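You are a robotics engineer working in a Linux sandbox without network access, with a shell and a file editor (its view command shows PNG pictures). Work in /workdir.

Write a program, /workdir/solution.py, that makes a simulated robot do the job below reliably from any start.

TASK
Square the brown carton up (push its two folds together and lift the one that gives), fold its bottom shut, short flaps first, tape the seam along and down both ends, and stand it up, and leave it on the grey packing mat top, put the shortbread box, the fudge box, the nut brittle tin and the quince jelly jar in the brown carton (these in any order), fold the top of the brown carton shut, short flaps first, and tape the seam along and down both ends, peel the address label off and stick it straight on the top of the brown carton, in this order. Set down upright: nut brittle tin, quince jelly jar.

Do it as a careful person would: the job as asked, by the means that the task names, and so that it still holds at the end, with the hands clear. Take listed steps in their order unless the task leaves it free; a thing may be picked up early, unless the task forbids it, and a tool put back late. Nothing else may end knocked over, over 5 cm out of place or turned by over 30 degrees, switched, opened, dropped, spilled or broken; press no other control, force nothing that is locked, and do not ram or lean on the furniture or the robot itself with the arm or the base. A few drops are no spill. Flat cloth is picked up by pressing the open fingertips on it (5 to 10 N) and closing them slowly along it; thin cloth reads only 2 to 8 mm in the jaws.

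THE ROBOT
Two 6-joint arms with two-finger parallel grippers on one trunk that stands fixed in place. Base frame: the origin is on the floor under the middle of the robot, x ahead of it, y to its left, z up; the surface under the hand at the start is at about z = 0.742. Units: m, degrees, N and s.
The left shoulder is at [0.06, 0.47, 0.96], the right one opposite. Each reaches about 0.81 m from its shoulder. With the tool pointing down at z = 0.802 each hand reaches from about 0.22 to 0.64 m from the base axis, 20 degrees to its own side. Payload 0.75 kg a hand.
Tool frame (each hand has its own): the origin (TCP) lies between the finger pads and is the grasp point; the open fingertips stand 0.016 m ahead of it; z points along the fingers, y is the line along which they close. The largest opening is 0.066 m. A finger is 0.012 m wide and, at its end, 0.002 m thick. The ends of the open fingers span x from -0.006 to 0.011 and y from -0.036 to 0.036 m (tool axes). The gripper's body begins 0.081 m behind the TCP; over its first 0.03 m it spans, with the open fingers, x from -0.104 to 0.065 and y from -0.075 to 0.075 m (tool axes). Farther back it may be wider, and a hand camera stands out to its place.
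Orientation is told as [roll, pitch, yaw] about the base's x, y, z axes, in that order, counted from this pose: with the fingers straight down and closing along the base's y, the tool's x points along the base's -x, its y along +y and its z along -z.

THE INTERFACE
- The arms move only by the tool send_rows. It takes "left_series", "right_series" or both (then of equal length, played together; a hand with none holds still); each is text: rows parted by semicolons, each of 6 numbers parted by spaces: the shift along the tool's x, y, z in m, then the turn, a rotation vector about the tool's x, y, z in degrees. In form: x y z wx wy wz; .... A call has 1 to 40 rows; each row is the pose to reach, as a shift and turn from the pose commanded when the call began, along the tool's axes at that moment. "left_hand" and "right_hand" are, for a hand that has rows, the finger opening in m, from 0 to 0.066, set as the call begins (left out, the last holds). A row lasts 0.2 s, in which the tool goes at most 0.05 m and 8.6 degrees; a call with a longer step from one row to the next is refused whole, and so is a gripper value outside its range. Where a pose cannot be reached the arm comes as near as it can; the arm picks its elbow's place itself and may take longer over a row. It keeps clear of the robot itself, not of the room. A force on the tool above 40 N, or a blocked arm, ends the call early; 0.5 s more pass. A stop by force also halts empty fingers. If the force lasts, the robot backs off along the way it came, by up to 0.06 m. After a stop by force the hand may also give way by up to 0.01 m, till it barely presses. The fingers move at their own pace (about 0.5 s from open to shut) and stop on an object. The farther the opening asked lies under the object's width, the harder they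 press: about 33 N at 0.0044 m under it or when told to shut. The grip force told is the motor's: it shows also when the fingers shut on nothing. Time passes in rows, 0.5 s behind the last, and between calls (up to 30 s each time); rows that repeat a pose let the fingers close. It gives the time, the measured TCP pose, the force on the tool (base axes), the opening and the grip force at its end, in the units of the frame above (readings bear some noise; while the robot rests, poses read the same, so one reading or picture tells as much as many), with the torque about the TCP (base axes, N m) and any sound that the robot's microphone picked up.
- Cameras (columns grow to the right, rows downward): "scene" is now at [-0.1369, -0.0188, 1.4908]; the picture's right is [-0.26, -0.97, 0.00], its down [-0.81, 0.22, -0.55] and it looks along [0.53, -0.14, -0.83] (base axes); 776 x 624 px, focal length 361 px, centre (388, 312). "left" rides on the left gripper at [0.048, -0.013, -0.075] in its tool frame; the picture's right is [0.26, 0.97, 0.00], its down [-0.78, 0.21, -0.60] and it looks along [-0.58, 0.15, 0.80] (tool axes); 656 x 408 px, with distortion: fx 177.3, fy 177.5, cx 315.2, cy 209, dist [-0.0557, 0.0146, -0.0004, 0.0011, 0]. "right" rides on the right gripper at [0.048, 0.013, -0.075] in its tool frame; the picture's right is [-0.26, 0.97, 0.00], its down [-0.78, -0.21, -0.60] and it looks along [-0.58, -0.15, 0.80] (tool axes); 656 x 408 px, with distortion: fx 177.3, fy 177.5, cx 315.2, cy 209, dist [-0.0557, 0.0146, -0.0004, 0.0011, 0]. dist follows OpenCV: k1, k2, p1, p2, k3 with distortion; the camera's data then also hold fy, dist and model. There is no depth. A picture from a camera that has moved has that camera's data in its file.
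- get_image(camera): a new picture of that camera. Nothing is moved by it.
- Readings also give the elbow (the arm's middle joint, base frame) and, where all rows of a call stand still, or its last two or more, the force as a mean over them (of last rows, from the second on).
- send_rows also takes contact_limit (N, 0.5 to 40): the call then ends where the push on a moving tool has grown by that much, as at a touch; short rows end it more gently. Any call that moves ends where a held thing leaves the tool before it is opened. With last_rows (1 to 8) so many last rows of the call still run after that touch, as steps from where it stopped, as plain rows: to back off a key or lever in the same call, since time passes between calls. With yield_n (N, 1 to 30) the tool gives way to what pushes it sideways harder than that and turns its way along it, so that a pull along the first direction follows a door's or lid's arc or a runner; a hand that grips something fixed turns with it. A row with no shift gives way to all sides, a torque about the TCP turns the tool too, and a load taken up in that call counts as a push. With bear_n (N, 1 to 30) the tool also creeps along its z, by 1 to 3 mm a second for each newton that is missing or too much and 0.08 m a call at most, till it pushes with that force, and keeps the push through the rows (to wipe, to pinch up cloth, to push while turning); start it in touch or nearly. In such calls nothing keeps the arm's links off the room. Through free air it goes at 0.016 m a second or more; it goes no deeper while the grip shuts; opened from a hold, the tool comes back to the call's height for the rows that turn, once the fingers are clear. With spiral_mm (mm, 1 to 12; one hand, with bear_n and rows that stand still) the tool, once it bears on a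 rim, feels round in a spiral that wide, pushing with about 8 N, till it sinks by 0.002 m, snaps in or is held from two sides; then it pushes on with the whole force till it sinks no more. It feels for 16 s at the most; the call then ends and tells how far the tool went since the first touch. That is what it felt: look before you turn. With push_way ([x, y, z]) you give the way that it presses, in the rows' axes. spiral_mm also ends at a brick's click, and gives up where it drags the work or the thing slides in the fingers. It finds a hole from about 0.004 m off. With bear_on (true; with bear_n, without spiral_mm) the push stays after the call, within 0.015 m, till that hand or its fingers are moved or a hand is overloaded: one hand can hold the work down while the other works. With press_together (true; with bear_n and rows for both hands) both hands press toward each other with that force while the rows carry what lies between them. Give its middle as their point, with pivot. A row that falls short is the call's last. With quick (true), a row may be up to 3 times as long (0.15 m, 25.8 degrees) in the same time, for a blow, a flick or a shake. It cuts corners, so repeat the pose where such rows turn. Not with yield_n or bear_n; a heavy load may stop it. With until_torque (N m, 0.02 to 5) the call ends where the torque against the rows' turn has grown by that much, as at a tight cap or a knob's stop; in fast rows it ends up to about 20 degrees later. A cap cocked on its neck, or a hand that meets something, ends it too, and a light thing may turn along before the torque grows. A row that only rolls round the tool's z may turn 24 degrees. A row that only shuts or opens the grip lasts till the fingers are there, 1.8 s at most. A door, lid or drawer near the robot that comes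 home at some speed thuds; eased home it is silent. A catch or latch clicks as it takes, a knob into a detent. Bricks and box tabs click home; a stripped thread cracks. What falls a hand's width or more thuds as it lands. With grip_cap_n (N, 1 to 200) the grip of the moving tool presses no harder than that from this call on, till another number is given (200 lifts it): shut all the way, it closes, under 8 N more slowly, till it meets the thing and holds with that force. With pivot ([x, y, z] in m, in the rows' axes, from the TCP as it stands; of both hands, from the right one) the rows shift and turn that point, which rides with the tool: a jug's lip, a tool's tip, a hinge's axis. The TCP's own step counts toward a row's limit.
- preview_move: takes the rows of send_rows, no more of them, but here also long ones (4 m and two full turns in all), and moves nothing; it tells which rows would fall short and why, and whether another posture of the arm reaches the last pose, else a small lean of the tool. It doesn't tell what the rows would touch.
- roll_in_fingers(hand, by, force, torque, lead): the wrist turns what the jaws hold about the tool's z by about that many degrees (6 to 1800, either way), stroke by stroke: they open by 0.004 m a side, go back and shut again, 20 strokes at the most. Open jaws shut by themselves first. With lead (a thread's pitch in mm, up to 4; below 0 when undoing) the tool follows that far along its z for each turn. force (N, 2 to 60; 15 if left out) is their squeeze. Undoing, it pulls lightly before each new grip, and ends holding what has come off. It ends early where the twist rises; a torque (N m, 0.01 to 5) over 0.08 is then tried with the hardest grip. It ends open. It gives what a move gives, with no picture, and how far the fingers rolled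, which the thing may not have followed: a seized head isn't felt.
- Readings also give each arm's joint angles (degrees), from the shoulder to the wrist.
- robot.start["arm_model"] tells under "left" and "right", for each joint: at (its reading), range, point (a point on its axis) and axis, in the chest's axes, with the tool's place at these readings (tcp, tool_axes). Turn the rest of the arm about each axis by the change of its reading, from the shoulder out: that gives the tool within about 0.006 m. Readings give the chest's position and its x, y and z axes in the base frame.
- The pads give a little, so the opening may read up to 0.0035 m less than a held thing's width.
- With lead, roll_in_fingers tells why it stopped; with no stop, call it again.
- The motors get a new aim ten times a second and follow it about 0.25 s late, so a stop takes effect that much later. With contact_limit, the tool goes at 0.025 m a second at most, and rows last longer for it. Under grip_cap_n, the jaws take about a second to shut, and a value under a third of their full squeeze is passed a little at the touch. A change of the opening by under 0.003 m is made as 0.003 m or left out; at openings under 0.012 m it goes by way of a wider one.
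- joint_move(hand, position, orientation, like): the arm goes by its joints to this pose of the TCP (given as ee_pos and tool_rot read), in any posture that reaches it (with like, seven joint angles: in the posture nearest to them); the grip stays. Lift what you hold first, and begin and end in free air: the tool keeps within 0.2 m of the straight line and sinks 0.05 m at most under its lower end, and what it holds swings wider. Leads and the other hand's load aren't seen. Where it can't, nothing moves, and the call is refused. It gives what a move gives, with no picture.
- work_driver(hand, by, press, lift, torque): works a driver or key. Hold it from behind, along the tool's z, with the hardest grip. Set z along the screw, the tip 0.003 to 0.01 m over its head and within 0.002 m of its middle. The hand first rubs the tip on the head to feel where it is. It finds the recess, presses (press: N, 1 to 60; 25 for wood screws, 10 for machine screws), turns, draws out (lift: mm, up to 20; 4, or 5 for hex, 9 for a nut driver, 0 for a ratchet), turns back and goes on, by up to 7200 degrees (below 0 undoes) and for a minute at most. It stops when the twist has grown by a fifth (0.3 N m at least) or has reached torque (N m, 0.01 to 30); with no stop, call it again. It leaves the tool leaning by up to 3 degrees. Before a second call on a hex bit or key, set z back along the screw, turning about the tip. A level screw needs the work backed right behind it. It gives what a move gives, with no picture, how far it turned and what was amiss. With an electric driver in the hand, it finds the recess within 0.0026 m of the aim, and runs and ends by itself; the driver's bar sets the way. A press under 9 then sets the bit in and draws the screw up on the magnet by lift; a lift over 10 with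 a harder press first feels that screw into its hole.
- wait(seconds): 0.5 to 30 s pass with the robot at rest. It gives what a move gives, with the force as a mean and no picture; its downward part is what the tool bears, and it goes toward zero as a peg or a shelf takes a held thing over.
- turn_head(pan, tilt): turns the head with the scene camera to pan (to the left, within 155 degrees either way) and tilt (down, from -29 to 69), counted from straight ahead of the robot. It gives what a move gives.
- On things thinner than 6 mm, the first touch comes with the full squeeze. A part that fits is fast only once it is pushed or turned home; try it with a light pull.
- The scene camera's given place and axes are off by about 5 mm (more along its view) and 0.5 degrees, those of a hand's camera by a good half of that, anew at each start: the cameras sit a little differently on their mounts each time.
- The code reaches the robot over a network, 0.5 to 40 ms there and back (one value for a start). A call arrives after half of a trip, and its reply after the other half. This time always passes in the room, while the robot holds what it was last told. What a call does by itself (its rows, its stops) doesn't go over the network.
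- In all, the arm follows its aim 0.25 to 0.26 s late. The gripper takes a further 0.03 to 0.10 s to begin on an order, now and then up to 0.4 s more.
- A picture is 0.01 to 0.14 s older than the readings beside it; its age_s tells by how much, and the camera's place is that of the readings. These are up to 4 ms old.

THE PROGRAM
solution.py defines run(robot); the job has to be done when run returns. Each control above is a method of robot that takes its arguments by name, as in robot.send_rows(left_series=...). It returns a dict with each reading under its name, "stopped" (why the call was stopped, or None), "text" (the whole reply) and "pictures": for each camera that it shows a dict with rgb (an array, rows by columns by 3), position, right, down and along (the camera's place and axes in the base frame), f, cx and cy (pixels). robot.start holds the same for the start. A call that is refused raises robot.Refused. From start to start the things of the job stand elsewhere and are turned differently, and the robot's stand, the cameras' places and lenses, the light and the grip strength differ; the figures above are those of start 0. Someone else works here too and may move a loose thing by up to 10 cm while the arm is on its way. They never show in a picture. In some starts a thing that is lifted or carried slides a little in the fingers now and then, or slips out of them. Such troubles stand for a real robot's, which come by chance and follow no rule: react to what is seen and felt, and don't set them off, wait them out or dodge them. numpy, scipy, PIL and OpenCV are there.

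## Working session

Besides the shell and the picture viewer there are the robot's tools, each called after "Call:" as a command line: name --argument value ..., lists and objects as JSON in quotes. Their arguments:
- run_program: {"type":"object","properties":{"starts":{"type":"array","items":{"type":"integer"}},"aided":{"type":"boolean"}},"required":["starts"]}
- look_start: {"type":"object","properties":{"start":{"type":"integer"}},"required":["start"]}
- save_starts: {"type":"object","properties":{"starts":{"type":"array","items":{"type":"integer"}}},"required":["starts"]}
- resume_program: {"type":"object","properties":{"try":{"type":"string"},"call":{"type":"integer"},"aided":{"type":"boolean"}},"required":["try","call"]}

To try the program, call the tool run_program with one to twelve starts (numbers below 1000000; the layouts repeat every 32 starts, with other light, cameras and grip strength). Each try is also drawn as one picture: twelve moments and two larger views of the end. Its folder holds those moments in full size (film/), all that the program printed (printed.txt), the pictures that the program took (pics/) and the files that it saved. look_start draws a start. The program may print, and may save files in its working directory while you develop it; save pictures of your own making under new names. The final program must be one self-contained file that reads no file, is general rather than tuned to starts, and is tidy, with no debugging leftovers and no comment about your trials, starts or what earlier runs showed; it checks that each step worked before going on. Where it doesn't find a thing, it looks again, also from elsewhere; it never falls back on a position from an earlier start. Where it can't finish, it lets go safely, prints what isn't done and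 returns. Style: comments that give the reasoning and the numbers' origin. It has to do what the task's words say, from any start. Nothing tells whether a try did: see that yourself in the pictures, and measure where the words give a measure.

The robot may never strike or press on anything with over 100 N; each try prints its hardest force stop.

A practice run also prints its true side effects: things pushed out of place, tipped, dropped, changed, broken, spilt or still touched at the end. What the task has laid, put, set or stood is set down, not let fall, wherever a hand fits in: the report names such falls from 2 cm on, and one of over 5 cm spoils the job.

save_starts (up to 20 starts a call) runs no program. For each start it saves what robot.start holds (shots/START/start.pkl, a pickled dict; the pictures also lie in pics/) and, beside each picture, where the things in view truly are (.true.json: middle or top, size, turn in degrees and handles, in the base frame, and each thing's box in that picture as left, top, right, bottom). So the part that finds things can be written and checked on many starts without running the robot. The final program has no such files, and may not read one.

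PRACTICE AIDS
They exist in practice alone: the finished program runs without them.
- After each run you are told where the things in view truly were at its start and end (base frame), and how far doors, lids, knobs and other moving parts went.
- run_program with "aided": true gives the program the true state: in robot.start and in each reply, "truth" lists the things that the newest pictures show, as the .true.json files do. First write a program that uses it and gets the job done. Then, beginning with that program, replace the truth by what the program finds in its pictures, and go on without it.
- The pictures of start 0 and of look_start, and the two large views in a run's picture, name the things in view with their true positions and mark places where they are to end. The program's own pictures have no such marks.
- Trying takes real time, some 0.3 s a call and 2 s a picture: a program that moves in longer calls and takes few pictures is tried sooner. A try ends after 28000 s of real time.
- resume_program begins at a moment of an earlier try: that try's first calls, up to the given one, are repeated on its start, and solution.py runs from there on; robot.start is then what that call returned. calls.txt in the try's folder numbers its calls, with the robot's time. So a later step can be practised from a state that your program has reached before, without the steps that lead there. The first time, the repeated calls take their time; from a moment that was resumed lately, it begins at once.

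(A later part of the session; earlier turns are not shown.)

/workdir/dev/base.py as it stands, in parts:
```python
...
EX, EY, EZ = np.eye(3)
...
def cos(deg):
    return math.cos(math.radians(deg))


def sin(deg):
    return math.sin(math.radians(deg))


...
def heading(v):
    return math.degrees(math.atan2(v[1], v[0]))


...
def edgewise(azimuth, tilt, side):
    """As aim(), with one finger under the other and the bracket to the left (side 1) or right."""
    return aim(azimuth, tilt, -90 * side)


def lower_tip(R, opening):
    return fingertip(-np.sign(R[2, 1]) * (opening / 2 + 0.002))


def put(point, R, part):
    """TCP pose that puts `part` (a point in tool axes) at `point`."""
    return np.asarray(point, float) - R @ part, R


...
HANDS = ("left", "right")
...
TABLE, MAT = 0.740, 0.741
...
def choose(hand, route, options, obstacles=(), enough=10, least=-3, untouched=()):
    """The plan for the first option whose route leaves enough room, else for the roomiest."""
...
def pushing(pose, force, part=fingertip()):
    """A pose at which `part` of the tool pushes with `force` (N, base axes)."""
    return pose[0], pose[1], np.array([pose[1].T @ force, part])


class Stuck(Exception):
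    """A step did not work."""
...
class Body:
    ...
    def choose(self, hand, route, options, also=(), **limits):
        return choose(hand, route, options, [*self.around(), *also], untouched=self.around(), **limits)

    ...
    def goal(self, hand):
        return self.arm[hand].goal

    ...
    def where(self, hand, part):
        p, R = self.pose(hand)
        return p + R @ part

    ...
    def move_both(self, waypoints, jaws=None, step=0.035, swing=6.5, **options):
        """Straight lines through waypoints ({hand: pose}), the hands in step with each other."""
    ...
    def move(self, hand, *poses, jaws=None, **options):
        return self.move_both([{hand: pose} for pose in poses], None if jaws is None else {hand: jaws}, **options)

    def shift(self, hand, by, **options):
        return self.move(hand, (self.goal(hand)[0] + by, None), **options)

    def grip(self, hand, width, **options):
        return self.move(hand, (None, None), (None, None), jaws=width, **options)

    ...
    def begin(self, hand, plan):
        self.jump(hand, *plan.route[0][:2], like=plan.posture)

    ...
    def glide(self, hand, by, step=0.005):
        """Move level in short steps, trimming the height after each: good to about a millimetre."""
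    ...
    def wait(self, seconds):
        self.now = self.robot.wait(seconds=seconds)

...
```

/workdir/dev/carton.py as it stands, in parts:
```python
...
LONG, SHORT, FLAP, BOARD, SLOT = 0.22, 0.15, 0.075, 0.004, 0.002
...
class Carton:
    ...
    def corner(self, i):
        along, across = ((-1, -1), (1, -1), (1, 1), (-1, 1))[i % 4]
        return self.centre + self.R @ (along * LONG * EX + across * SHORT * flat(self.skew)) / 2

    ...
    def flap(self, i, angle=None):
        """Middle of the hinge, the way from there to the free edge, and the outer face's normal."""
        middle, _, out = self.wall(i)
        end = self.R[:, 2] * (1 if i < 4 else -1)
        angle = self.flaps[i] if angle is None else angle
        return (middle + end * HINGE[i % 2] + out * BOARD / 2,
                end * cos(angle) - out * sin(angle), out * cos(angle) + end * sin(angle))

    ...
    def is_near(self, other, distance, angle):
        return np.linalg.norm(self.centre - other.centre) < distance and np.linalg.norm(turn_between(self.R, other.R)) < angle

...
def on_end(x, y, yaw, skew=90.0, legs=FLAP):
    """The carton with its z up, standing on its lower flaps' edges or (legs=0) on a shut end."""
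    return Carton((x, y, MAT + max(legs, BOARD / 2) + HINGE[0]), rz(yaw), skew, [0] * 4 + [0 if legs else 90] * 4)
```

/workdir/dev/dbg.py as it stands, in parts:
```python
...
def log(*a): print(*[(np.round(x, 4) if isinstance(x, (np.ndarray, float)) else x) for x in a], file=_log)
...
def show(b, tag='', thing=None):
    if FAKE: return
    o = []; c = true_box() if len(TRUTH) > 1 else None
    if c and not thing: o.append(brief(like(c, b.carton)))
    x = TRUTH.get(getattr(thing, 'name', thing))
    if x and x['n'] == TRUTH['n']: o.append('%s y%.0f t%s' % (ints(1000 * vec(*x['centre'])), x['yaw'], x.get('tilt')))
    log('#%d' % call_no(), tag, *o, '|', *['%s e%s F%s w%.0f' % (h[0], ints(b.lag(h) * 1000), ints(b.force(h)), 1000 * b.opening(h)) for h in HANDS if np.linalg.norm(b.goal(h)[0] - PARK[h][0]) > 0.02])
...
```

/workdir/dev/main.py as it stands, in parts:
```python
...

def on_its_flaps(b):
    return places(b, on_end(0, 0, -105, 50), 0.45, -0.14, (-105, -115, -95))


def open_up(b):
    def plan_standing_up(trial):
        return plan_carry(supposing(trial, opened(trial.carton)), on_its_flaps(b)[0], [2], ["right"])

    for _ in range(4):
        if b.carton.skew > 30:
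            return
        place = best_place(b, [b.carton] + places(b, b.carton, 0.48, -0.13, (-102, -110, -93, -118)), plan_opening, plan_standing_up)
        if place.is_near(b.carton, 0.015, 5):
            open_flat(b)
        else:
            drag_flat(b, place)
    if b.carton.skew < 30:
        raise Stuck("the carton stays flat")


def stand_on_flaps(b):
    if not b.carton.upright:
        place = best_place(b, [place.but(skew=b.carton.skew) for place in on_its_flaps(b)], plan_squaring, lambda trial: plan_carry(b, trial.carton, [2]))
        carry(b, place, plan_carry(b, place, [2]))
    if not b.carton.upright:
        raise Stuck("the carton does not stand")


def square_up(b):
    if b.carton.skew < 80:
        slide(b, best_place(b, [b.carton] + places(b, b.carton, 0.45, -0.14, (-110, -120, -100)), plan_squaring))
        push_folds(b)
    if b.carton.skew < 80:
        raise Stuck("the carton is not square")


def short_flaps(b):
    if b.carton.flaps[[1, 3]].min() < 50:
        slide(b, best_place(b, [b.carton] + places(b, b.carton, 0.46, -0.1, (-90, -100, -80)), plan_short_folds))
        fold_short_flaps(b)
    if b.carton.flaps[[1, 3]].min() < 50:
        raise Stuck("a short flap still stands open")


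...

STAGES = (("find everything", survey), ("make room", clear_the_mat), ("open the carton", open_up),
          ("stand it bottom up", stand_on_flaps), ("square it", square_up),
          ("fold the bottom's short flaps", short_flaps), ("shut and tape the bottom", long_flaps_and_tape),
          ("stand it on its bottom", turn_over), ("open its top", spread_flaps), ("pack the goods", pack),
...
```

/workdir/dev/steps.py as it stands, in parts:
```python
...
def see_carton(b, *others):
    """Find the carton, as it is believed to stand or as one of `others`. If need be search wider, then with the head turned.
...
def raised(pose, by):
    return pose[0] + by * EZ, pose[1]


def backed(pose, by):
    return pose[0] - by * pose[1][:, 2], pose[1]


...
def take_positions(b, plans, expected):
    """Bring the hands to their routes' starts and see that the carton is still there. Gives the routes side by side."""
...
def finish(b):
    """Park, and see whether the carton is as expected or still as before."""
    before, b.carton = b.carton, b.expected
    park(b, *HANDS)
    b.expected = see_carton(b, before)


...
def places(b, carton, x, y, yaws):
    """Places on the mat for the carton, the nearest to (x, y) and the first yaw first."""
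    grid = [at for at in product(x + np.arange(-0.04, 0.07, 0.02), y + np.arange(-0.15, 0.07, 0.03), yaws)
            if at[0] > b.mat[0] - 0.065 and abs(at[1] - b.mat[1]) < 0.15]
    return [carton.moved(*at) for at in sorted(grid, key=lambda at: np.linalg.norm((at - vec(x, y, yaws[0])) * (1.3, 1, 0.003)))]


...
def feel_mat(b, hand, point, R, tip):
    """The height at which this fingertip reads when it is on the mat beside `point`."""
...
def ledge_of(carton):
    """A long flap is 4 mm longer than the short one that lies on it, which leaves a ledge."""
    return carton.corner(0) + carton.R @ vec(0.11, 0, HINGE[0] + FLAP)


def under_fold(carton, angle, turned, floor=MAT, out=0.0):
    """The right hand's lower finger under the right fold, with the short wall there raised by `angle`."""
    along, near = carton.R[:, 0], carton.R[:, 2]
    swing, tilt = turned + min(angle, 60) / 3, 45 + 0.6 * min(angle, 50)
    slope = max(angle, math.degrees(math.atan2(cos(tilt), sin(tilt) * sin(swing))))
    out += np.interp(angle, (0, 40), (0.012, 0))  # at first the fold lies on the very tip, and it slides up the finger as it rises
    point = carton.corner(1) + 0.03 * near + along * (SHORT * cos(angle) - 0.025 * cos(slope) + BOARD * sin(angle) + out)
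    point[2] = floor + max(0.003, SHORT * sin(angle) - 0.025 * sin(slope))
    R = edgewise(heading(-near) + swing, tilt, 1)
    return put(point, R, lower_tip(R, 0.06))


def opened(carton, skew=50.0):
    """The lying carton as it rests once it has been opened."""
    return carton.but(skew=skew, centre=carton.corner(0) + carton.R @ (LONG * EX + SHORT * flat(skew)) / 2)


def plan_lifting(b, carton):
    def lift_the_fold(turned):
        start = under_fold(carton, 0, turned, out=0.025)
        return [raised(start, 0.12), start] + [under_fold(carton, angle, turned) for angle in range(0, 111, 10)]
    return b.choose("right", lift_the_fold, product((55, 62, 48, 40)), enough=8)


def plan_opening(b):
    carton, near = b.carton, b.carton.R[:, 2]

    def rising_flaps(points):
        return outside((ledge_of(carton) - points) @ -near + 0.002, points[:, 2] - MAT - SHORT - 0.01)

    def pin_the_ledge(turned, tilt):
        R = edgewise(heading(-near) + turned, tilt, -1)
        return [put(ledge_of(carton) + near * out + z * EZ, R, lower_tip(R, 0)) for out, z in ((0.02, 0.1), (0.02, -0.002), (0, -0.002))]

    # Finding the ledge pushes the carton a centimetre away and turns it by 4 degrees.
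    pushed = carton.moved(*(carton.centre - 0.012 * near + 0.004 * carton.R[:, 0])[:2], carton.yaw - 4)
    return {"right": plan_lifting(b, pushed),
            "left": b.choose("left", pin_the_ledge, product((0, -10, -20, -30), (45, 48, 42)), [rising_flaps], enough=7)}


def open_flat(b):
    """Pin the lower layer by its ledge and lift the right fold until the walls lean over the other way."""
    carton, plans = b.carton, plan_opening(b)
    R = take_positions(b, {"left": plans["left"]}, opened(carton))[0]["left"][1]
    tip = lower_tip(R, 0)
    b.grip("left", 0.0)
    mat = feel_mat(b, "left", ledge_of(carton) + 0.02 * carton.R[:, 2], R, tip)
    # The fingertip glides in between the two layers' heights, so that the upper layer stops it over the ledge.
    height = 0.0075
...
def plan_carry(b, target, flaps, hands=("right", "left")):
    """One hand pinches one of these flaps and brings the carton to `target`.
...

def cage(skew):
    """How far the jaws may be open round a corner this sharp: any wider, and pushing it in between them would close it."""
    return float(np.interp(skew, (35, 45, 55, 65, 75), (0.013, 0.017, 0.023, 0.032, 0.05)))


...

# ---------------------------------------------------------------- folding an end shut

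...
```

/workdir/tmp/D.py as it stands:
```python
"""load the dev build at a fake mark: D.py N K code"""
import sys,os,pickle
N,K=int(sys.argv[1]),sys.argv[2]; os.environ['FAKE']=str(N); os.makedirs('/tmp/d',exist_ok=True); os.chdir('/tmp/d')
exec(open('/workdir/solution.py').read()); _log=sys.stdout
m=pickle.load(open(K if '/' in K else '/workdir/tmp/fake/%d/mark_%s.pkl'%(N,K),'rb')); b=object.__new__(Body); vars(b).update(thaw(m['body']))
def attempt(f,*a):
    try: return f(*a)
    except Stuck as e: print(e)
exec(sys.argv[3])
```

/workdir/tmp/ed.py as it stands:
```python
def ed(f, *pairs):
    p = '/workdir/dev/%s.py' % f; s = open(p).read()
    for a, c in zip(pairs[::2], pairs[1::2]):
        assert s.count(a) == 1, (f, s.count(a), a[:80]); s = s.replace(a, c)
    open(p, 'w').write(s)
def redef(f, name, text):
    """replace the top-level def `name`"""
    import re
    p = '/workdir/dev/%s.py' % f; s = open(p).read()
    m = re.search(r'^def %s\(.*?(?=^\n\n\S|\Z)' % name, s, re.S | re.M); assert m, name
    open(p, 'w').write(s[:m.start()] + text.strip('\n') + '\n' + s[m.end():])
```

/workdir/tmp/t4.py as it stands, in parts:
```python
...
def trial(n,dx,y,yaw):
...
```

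```bash
cd /workdir/tmp && cat > p.py <<'EOF'
from ed import *
import re
redef('steps.py','under_fold','''def under_fold(carton, angle, turned, lowest, floor=MAT, out=0.0):
    """The right hand's lower finger under the right fold, with the short wall there raised by `angle`.

    Card hardly slides on a steep finger, so the fold keeps its place near the tip until the wall lies against the finger.
    """
    along, near = carton.R[:, 0], carton.R[:, 2]
    swing, tilt = turned + min(angle, 60) / 3, np.interp(angle, (0, 40), (lowest, 75))
    slope = max(angle, math.degrees(math.atan2(cos(tilt), sin(tilt) * sin(swing))))
    overlap = np.interp(angle, (0, 35, 65), (0.013, 0.016, 0.025))
    point = carton.corner(1) + 0.03 * near + along * (SHORT * cos(angle) - overlap * cos(slope) + BOARD * sin(angle) + out)
    point[2] = floor + max(0.0015, SHORT * sin(angle) - overlap * sin(slope) + BOARD * max(0, -cos(angle)))
    R = edgewise(heading(-near) + swing, tilt, 1)
    return put(point, R, lower_tip(R, 0.06))
''')
ed('steps.py','def opened(carton, skew=50.0):\n    """The lying carton as it rests once it has been opened."""','def opened(carton, skew=90.0):\n    """The lying carton with its walls raised."""')
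redef('steps.py','plan_lifting','''def plan_lifting(b, carton):
    def lift_the_fold(lowest, turned):
        start = under_fold(carton, 0, turned, lowest, out=0.03)
        return [raised(start, 0.12), start] + [under_fold(carton, angle, turned, lowest) for angle in range(0, 141, 10)]
    return b.choose("right", lift_the_fold, product((58, 52, 45), (62, 55, 48)), enough=7)
''')
redef('steps.py','open_flat','''def pin_lower_layer(b, plan):
    """The left fingertips come to press on the lower long flap."""
    R = take_positions(b, {"left": plan}, opened(b.carton))[0]["left"][1]
    carton, tip = b.carton, lower_tip(R, 0)
    b.grip("left", 0.0)
    mat = feel_mat(b, "left", ledge_of(carton) + 0.02 * carton.R[:, 2], R, tip)
    # The fingertip glides in between the two layers' heights, so that the upper layer stops it over the ledge.
    height = 0.0075
    for _ in range(4):
        ledge, near = ledge_of(carton), carton.R[:, 2]
        b.move("left", put((*(ledge + 0.03 * near)[:2], mat + height), R, tip), step=0.01)
        b.glide("left", -0.042 * near)
        b.move("left", pushing(put((*(ledge - 0.015 * near)[:2], mat), R, tip), -14 * EZ, tip), step=0.005)
        level = b.where("left", tip)[2] - mat
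        log('mat', mat, 'ledge', level); show(b, 'pin')
        if FAKE or 0.001 < level < 0.006:
            return
        height += 0.002 if level < 0.001 else -0.002
        b.move("left", put((*(ledge - 0.012 * near)[:2], mat + 0.025), R, tip))
        b.shift("left", 0.04 * near)
        carton = see_carton(b)
    raise Stuck("the left fingertip does not come to rest on the ledge")


def open_flat(b):
    """Hold the lower layer down, lift the right fold and push it over toward the left one.

    The creases spring back by 45 degrees, so the walls go on to their stop at 135.
    """
    pin_lower_layer(b, plan_opening(b)["left"])
    carton = see_carton(b)
    plan = plan_lifting(b, carton)
    p, R = plan.route[1]
    b.begin("right", plan)
    b.grip("right", 0.06)
    floor = feel_mat(b, "right", p + R @ lower_tip(R, 0.06), R, lower_tip(R, 0.06))

    def lift(angles, step, out=0.0):
        b.move("right", *[under_fold(carton, angle, *plan.option[::-1], floor, out) for angle in angles], step=step)

    lift([0], 0.005, 0.03)
    lift([0], 0.005); show(b, 'under %.4f' % floor)
    lift([5, 10], 0.005); show(b, 'th10')
    lift([20], 0.006); show(b, 'th20')
    lift([30, 40], 0.006); show(b, 'th40')
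    b.carton = opened(carton, 40)
    rising = see_carton(b, carton).is_near(opened(carton, 40), 0.025, 10)
    if rising:
        carton = b.carton
        lift(range(50, 91, 10), 0.012); show(b, 'th90')
        lift(range(100, 141, 10), 0.012); show(b, 'th140')
        b.wait(6); show(b, 'held')  # the creases creep while they are held
    lift(range(130, 69, -10) if rising else range(30, -1, -10), 0.02); show(b, 'back')
    b.expected = opened(carton, 90 if rising else 10)
    b.move("left", (None, None), raised(backed(b.goal("left"), 0.04), 0.01))
    b.move("right", backed(b.goal("right"), 0.05))
    b.move_both([{hand: raised(b.goal(hand), 0.12) for hand in HANDS}])
    finish(b)
''')
s=open('/workdir/dev/steps.py').read()
a=s.index('def cage(skew)'); z=s.index('# ---------------------------------------------------------------- folding an end shut')
open('/workdir/dev/steps.py','w').write(s[:a]+s[z:])
redef('main.py','on_its_flaps','''def on_its_flaps(b):
    return places(b, on_end(0, 0, -90, 90), 0.46, -0.1, (-90, -100, -80))
''')
ed('main.py','''        if b.carton.skew > 30:
            return''','''        if b.carton.skew > 80:
            return''','''    if b.carton.skew < 30:
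        raise Stuck("the carton stays flat")''','''    if b.carton.skew < 80:
        raise Stuck("the carton does not stay square")''','plan_squaring, lambda trial: plan_carry(b','plan_short_folds, lambda trial: plan_carry(b',
'''("open the carton", open_up),
          ("stand it bottom up", stand_on_flaps), ("square it", square_up),
''','''("square the carton up", open_up),
          ("stand it bottom up", stand_on_flaps),
''')
s=open('/workdir/dev/main.py').read()
a=s.index('def square_up(b)'); z=s.index('def short_flaps(b)')
open('/workdir/dev/main.py','w').write(s[:a]+s[z:])
EOF
python3 p.py; cd ..; ./mk 5; time ./fk 0 1 3 10 15 24; for n in 0 1 10 15; do grep -E 'PLACE|lift_the|pin_the|carry_the' tmp/fake/$n/log.txt | cut -c1-150; echo; done
```

```text
0: fake 0 ok: calls 69 time 110  | mv 0 carry 1 drag 1 low:  
1: fake 1 ok: calls 75 time 116  | mv 1 carry 1 drag 0 low:  
3: fake 3 ok: calls 69 time 110  | mv 0 carry 1 drag 1 low:  
10: fake 10 ok: calls 69 time 111  | mv 0 carry 1 drag 1 low:  
15: fake 15 ok: calls 69 time 112  | mv 0 carry 1 drag 1 low:  
24: fake 24 ok: calls 69 time 111  | mv 0 carry 1 drag 1 low:  
PLACE room 7 nr 18 c[480 -160 748] yaw-93 zt90 sk2 f[0 0 0 0 0 0 0 0]
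PLACE room 7 nr 0 c[480 -160 748] yaw-93 zt90 sk2 f[0 0 0 0 0 0 0 0]
r lift_the_fold room 7 [40] [7 1 136 -93 -18 -16] 
l pin_the_ledge room 8 [-10, 45] [76 46 68 -51 54 -0] 
r lift_the_fold room 4 [40] [6 2 135 -97 -22 -16] 
PLACE room 11 nr 0 c[450 -140 867] yaw-105 zt0 sk50 f[0 0 0 0 0 0 0 0]
r carry_the_carton room 11 [2, 15, 1, 20] [74 12 136 -104 59 62] 
PLACE room 17 nr 0 c[450 -140 867] yaw-105 zt0 sk50 f[0 0 0 0 0 0 0 0]

PLACE room 3 nr 0 c[508 -240 748] yaw-96 zt90 sk2 f[0 0 0 0 0 0 0 0]
r lift_the_fold room 22 [55] [-12 7 128 -111 -39 -21] 
l pin_the_ledge room 3 [-30, 48] [71 53 57 -45 37 -26] 
r lift_the_fold room 23 [55] [-13 8 126 -114 -43 -22] 
PLACE room 10 nr 0 c[450 -140 867] yaw-105 zt0 sk50 f[0 0 0 0 0 0 0 0]
r carry_the_carton room 10 [2, 15, 1, 20] [64 6 146 -114 56 68] 
PLACE room 17 nr 0 c[450 -140 867] yaw-105 zt0 sk50 f[0 0 0 0 0 0 0 0]

PLACE room 6 nr 94 c[480 -250 748] yaw-102 zt90 sk2 f[0 0 0 0 0 0 0 0]
PLACE room 6 nr 0 c[480 -250 748] yaw-102 zt90 sk2 f[0 0 0 0 0 0 0 0]
r lift_the_fold room 18 [55] [-13 -2 140 -105 -35 -24] 
l pin_the_ledge room 6 [-30, 45] [71 50 62 -38 33 -35] 
r lift_the_fold room 18 [55] [-14 -1 138 -108 -39 -25] 
PLACE room 13 nr 16 c[470 -170 867] yaw-115 zt0 sk50 f[0 0 0 0 0 0 0 0]
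r carry_the_carton room 13 [2, 0, 1, 20] [75 15 129 -80 72 52] 
PLACE room 15 nr 0 c[470 -170 867] yaw-115 zt0 sk50 f[0 0 0 0 0 0 0 0]

PLACE room 6 nr 94 c[480 -250 748] yaw-102 zt90 sk2 f[0 0 0 0 0 0 0 0]
PLACE room 6 nr 0 c[480 -250 748] yaw-102 zt90 sk2 f[0 0 0 0 0 0 0 0]
r lift_the_fold room 18 [55] [-13 -2 140 -105 -35 -24] 
l pin_the_ledge room 6 [-30, 45] [71 50 62 -38 33 -35] 
r lift_the_fold room 20 [55] [-14 -1 138 -108 -39 -25] 
PLACE room 13 nr 16 c[470 -170 867] yaw-115 zt0 sk50 f[0 0 0 0 0 0 0 0]
r carry_the_carton room 13 [2, 0, 1, 20] [75 15 129 -80 72 52] 
PLACE room 15 nr 0 c[470 -170 867] yaw-115 zt0 sk50 f[0 0 0 0 0 0 0 0]
Traceback (most recent call last):
  File "/workdir/tmp/p.py", line 3, in <module>
    redef('steps.py','under_fold','''def under_fold(carton, angle, turned, lowest, floor=MAT, out=0.0):
    ~~~~~^^^^^^^^^^^^^^^^^^^^^^^^^^^^^^^^^^^^^^^^^^^^^^^^^^^^^^^^^^^^^^^^^^^^^^^^^^^^^^^^^^^^^^^^^^^^^^
  File "/workdir/tmp/ed.py", line 9, in redef
    p = '/workdir/dev/%s.py' % f; s = open(p).read()
                                      ~~~~^^^
FileNotFoundError: [Errno 2] No such file or directory: '/workdir/dev/steps.py.py'

real	0m7.959s
user	0m10.874s
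sys	0m0.688s
```

```bash
cd /workdir/tmp && cat ed.py; sed -i "s/'steps.py'/'steps'/; s/'main.py'/'main'/" p.py; python3 p.py; cd ..; ./mk 5; time ./fk 0 1 3 10 15 24; for n in 0 1 10 15; do grep -E 'PLACE|lift_the|pin_the|carry_the' tmp/fake/$n/log.txt | cut -c1-150; echo; done
```

```text
def ed(f, *pairs):
    p = '/workdir/dev/%s.py' % f; s = open(p).read()
    for a, c in zip(pairs[::2], pairs[1::2]):
        assert s.count(a) == 1, (f, s.count(a), a[:80]); s = s.replace(a, c)
    open(p, 'w').write(s)
def redef(f, name, text):
    """replace the top-level def `name`"""
    import re
    p = '/workdir/dev/%s.py' % f; s = open(p).read()
    m = re.search(r'^def %s\(.*?(?=^\n\n\S|\Z)' % name, s, re.S | re.M); assert m, name
    open(p, 'w').write(s[:m.start()] + text.strip('\n') + '\n' + s[m.end():])
0: Could not square the carton up: there is no place from which to go on with the carton. fake 0 ok: calls 4 time 5  | mv 0 carry 0 drag 0 low:  
1: Could not square the carton up: there is no place from which to go on with the carton. fake 1 ok: calls 15 time 22  | mv 1 carry 0 drag 0 low:  
3: Could not square the carton up: there is no place from which to go on with the carton. fake 3 ok: calls 4 time 5  | mv 0 carry 0 drag 0 low:  
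10: fake 10 ok: calls 66 time 106  | mv 0 carry 1 drag 1 low:  
15: fake 15 ok: calls 66 time 107  | mv 0 carry 1 drag 1 low:  
24: fake 24 ok: calls 66 time 106  | mv 0 carry 1 drag 1 low:  
PLACE room -inf None
PLACE room -inf None
PLACE room -inf None
PLACE room -inf None
PLACE room -inf None
PLACE room -inf None
PLACE room -inf None
PLACE room -inf None

PLACE room -inf None
PLACE room -inf None
PLACE room -inf None
PLACE room -inf None
PLACE room -inf None
PLACE room -inf None
PLACE room -inf None
PLACE room -inf None

PLACE room 6 nr 94 c[480 -250 748] yaw-102 zt90 sk2 f[0 0 0 0 0 0 0 0]
PLACE room 6 nr 0 c[480 -250 748] yaw-102 zt90 sk2 f[0 0 0 0 0 0 0 0]
r lift_the_fold room 14 [58, 62] [-22 4 142 88 52 130] 
l pin_the_ledge room 6 [-30, 45] [71 50 62 -38 33 -35] 
r lift_the_fold room 16 [58, 55] [-21 3 144 92 50 130] 
PLACE room 7 nr 9 c[460 -160 867] yaw-90 zt0 sk90 f[0 0 0 0 0 0 0 0]
r carry_the_carton room 8 [2, 25, 1, 20] [70 5 137 -106 55 60] 
PLACE room 7 nr 0 c[460 -160 867] yaw-90 zt0 sk90 f[0 0 0 0 0 0 0 0]

PLACE room 6 nr 94 c[480 -250 748] yaw-102 zt90 sk2 f[0 0 0 0 0 0 0 0]
PLACE room 6 nr 0 c[480 -250 748] yaw-102 zt90 sk2 f[0 0 0 0 0 0 0 0]
r lift_the_fold room 17 [58, 62] [-22 4 142 88 52 130] 
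l pin_the_ledge room 6 [-30, 45] [71 50 62 -38 33 -35] 
r lift_the_fold room 17 [58, 62] [-23 6 140 84 54 131] 
PLACE room 7 nr 9 c[460 -160 867] yaw-90 zt0 sk90 f[0 0 0 0 0 0 0 0]
r carry_the_carton room 8 [2, 25, 1, 20] [70 5 137 -106 55 60] 
PLACE room 7 nr 0 c[460 -160 867] yaw-90 zt0 sk90 f[0 0 0 0 0 0 0 0]

real	1m1.328s
user	1m52.933s
sys	0m0.385s
```

```bash
cd /workdir; python3 tmp/D.py 0 2 "
for y in (-0.13,-0.19,-0.25):
  for yaw in (-90,-102,-114):
    t=supposing(b,b.carton.moved(0.48,y,yaw)); t.things={}
    print('---',y,yaw); attempt(plan_opening,t)
    for ty in (-90,-105): attempt(plan_carry,supposing(t,opened(t.carton)),on_end(0.46,y+0.03,ty,90),[2],['right'])
" 2>&1 | cut -c1-150 | grep -v 'has no way'
```

```text
--- -0.13 -90
r lift_the_fold room 17 [58, 62] [-1 11 132 92 47 136] 
l pin_the_ledge room 7 [0, 45] [77 48 64 -49 65 8] 
r carry_the_carton room -180 None None 
r carry_the_carton room 10 [2, 25, 1, 20] [73 12 127 -112 48 58] 
--- -0.13 -102
r lift_the_fold room 17 [58, 62] [7 2 146 117 37 124] 
l pin_the_ledge room 11 [0, 45] [73 39 83 -56 48 6] 
r carry_the_carton room -180 None None 
r carry_the_carton room 13 [2, 25, 1, 20] [76 21 111 -95 57 48] 
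--- -0.13 -114
r lift_the_fold room 12 [58, 62] [24 -5 155 -18 -29 -79] 
l pin_the_ledge room 16 [0, 45] [67 32 95 -63 33 2] 
r carry_the_carton room -180 None None 
r carry_the_carton room 16 [2, 25, 1, 20] [76 31 93 -83 67 39] 
--- -0.19 -90
r lift_the_fold room 17 [58, 62] [-12 12 130 83 54 136] 
l pin_the_ledge room 4 [-20, 42] [76 51 57 -43 54 -13] 
r carry_the_carton room 6 [2, 15, 1, 20] [75 8 131 -101 55 52] 
r carry_the_carton room 12 [2, 15, 1, 20] [75 8 131 -101 55 52] 
--- -0.19 -102
r lift_the_fold room 17 [58, 62] [-8 2 146 101 45 128] 
l pin_the_ledge room 7 [0, 45] [75 50 62 -49 56 -3] 
r carry_the_carton room 10 [2, 25, 1, 20] [74 13 125 -100 56 55] 
r carry_the_carton room 16 [2, 15, 1, 20] [76 18 115 -87 64 45] 
--- -0.19 -114
r lift_the_fold room 11 [58, 62] [5 -7 158 -47 -34 -65] 
l pin_the_ledge room 14 [0, 45] [69 41 78 -53 39 -8] 
r carry_the_carton room 12 [2, 25, 1, 20] [74 22 109 -87 65 46] 
r carry_the_carton room 19 [2, 15, 1, 20] [75 28 97 -77 74 38] 
--- -0.25 -90
r lift_the_fold room 17 [58, 62] [-23 14 126 74 60 136] 
l pin_the_ledge room -5 [-30, 45] [76 62 38 -40 53 -27] <- q2 at 4/5
r carry_the_carton room 8 [2, 15, 1, 20] [71 -0 143 -106 54 57] 
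r carry_the_carton room 11 [2, 15, 1, 20] [71 -0 143 -106 54 57] 
--- -0.25 -102
r lift_the_fold room 17 [58, 62] [-22 4 142 88 52 130] 
l pin_the_ledge room 6 [-30, 45] [71 50 62 -38 33 -35] 
r carry_the_carton room 12 [2, 15, 1, 20] [74 10 128 -91 62 50] 
r carry_the_carton room 14 [2, 15, 1, 20] [74 10 128 -91 62 50] 
--- -0.25 -114
r lift_the_fold room 12 [58, 62] [-15 -6 157 109 43 124] 
l pin_the_ledge room 7 [-10, 48] [70 48 66 -50 35 -19] 
r carry_the_carton room 15 [2, 15, 1, 20] [73 20 112 -81 71 44] 
r carry_the_carton room 17 [2, 15, 1, 20] [73 20 112 -81 71 44] 
```

```bash
cd /workdir/tmp && cat > p.py <<'EOF'
from ed import *
ed('steps','product((0, -10, -20, -30), (45, 48, 42))','product((0, -10), (45, 48, 42))')
redef('main','on_its_flaps','''def on_its_flaps(b):
    return places(b, on_end(0, 0, -90, 90), 0.46, -0.13, (-95, -105, -115))
''')
ed('main','on_its_flaps(b)[0], [2], ["right"])','on_end(0.45, min(-0.16, trial.carton.centre[1]), -110, 90), [2], ["right"])','(-102, -110, -93, -118)','(-110, -102, -118, -94)')
EOF
python3 p.py; cd ..; ./mk 5; time ./fk; for n in 0 1 10 14 15; do grep -E 'PLACE|lift_the|pin_the|carry_the|short' tmp/fake/$n/log.txt | cut -c1-150; echo; done
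```

```text
0: fake 0 ok: calls 66 time 106  | mv 0 carry 1 drag 1 low: lift_the_fold:1  
1: fake 1 ok: calls 77 time 123  | mv 1 carry 1 drag 1 low:  
2: fake 2 ok: calls 61 time 95  | mv 0 carry 1 drag 0 low:  
3: fake 3 ok: calls 66 time 105  | mv 0 carry 1 drag 1 low:  
4: fake 4 ok: calls 66 time 105  | mv 0 carry 1 drag 1 low:  
5: fake 5 ok: calls 66 time 107  | mv 0 carry 1 drag 1 low:  
6: fake 6 ok: calls 66 time 107  | mv 0 carry 1 drag 1 low:  
7: fake 7 ok: calls 66 time 107  | mv 0 carry 1 drag 1 low:  
8: fake 8 ok: calls 77 time 123  | mv 1 carry 1 drag 1 low:  
9: fake 9 ok: calls 66 time 106  | mv 0 carry 1 drag 1 low:  
10: fake 10 ok: calls 66 time 106  | mv 0 carry 1 drag 1 low:  
11: fake 11 ok: calls 66 time 108  | mv 0 carry 1 drag 1 low:  
12: fake 12 ok: calls 66 time 106  | mv 0 carry 1 drag 1 low:  
13: fake 13 ok: calls 66 time 106  | mv 0 carry 1 drag 1 low:  
14: fake 14 ok: calls 66 time 106  | mv 0 carry 1 drag 1 low:  
15: fake 15 ok: calls 66 time 108  | mv 0 carry 1 drag 1 low:  
16: fake 16 ok: calls 66 time 106  | mv 0 carry 1 drag 1 low:  
17: fake 17 ok: calls 66 time 105  | mv 0 carry 1 drag 1 low:  
18: fake 18 ok: calls 66 time 106  | mv 0 carry 1 drag 1 low:  
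19: fake 19 ok: calls 66 time 108  | mv 0 carry 1 drag 1 low:  
20: fake 20 ok: calls 66 time 107  | mv 0 carry 1 drag 1 low:  
21: fake 21 ok: calls 66 time 107  | mv 0 carry 1 drag 1 low:  
22: fake 22 ok: calls 66 time 107  | mv 0 carry 1 drag 1 low:  
23: fake 23 ok: calls 66 time 105  | mv 0 carry 1 drag 1 low:  
24: fake 24 ok: calls 66 time 107  | mv 0 carry 1 drag 1 low: pin_the_ledge:1  
25: fake 25 ok: calls 66 time 106  | mv 0 carry 1 drag 1 low:  
26: fake 26 ok: calls 77 time 123  | mv 1 carry 1 drag 1 low:  
27: fake 27 ok: calls 66 time 106  | mv 0 carry 1 drag 1 low:  
28: fake 28 ok: calls 66 time 105  | mv 0 carry 1 drag 1 low:  
29: fake 29 ok: calls 77 time 125  | mv 1 carry 1 drag 1 low:  
30: fake 30 ok: calls 66 time 106  | mv 0 carry 1 drag 1 low:  
31: fake 31 ok: calls 66 time 107  | mv 0 carry 1 drag 1 low:  
PLACE room 6 nr 33 c[480 -160 748] yaw-94 zt90 sk2 f[0 0 0 0 0 0 0 0]
PLACE room 6 nr 0 c[480 -160 748] yaw-94 zt90 sk2 f[0 0 0 0 0 0 0 0]
r lift_the_fold room 6 [52, 48] [2 2 140 103 30 139] 
l pin_the_ledge room 7 [0, 42] [76 51 58 -45 64 -0] 
r lift_the_fold room 1 [52, 48] [1 4 138 97 33 142] <- finger tape gun at 0/19
PLACE room 7 nr 0 c[460 -130 867] yaw-95 zt0 sk90 f[0 0 0 0 0 0 0 0]
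r carry_the_carton room 9 [2, 25, 1, 20] [73 11 128 -109 51 58] 
=== MARK 4 fold the bottom's short flaps call 56 t 86 real 1
PLACE room 7 nr 0 c[460 -130 867] yaw-95 zt0 sk90 f[0 0 0 0 0 0 0 0]
l fold_a_short_flap room 7 [40, 0, 180] [31 30 62 53 67 104] 
r fold_a_short_flap room 7 [40, 0, 180] [0 4 101 57 77 80] 

PLACE room 13 nr 36 c[480 -190 748] yaw-110 zt90 sk2 f[0 0 0 0 0 0 0 0]
PLACE room 13 nr 0 c[480 -190 748] yaw-110 zt90 sk2 f[0 0 0 0 0 0 0 0]
r lift_the_fold room 15 [58, 62] [-1 -4 154 120 38 121] 
l pin_the_ledge room 13 [0, 45] [71 44 74 -52 44 -6] 
r lift_the_fold room 17 [58, 62] [-3 -3 152 112 41 124] 
PLACE room 7 nr 0 c[460 -130 867] yaw-95 zt0 sk90 f[0 0 0 0 0 0 0 0]
r carry_the_carton room 12 [2, 25, 1, 20] [74 19 114 -91 62 49] 
=== MARK 4 fold the bottom's short flaps call 67 t 102 real 1
PLACE room 7 nr 0 c[460 -130 867] yaw-95 zt0 sk90 f[0 0 0 0 0 0 0 0]
l fold_a_short_flap room 7 [40, 0, 180] [31 30 62 53 67 104] 
r fold_a_short_flap room 7 [40, 0, 180] [0 4 101 57 77 80] 

PLACE room 6 nr 98 c[480 -250 748] yaw-118 zt90 sk2 f[0 0 0 0 0 0 0 0]
PLACE room 6 nr 0 c[480 -250 748] yaw-118 zt90 sk2 f[0 0 0 0 0 0 0 0]
r lift_the_fold room 10 [52, 62] [-7 -13 158 108 30 134] 
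l pin_the_ledge room 6 [-10, 42] [67 48 64 -34 35 -39] 
r lift_the_fold room 12 [52, 62] [-10 -11 156 101 34 136] 
PLACE room 5 nr 3 c[460 -160 867] yaw-95 zt0 sk90 f[0 0 0 0 0 0 0 0]
r carry_the_carton room 15 [2, 15, 1, 20] [73 23 106 -78 74 42] 
=== MARK 4 fold the bottom's short flaps call 56 t 86 real 1
PLACE room 5 nr 0 c[460 -160 867] yaw-95 zt0 sk90 f[0 0 0 0 0 0 0 0]
l fold_a_short_flap room 5 [40, 12, 180] [37 26 69 48 52 114] 
r fold_a_short_flap room 7 [40, 0, 180] [-4 4 101 56 81 78] 

PLACE room 8 nr 14 c[480 -100 748] yaw-102 zt90 sk2 f[0 0 0 0 0 0 0 0]
PLACE room 8 nr 0 c[480 -100 748] yaw-102 zt90 sk2 f[0 0 0 0 0 0 0 0]
r lift_the_fold room 8 [58, 48] [23 1 147 -16 -27 -80] 
l pin_the_ledge room 11 [0, 45] [72 34 92 -59 45 10] 
r lift_the_fold room 6 [45, 55] [19 1 137 -90 -17 -17] 
PLACE room 7 nr 0 c[460 -130 867] yaw-95 zt0 sk90 f[0 0 0 0 0 0 0 0]
r carry_the_carton room 12 [2, 25, 1, 20] [77 25 104 -92 58 44] 
=== MARK 4 fold the bottom's short flaps call 56 t 86 real 1
PLACE room 7 nr 0 c[460 -130 867] yaw-95 zt0 sk90 f[0 0 0 0 0 0 0 0]
l fold_a_short_flap room 7 [40, 0, 180] [31 30 62 53 67 104] 
r fold_a_short_flap room 7 [40, 0, 180] [0 4 101 57 77 80] 

PLACE room 6 nr 107 c[440 -250 748] yaw-110 zt90 sk2 f[0 0 0 0 0 0 0 0]
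PLACE room 6 nr 0 c[440 -250 748] yaw-110 zt90 sk2 f[0 0 0 0 0 0 0 0]
r lift_the_fold room 8 [52, 62] [-19 -12 157 90 41 137] 
l pin_the_ledge room 6 [-10, 42] [75 49 61 -41 46 -22] 
r lift_the_fold room 8 [52, 62] [-20 -10 155 86 44 137] 
PLACE room 5 nr 3 c[460 -160 867] yaw-95 zt0 sk90 f[0 0 0 0 0 0 0 0]
r carry_the_carton room 15 [2, 15, 1, 20] [80 15 120 -80 72 48] 
=== MARK 4 fold the bottom's short flaps call 56 t 88 real 1
PLACE room 5 nr 0 c[460 -160 867] yaw-95 zt0 sk90 f[0 0 0 0 0 0 0 0]
l fold_a_short_flap room 5 [40, 12, 180] [37 26 69 48 52 114] 
r fold_a_short_flap room 7 [40, 0, 180] [-4 4 101 56 81 78] 

real	0m29.060s
user	0m54.996s
sys	0m1.696s
```

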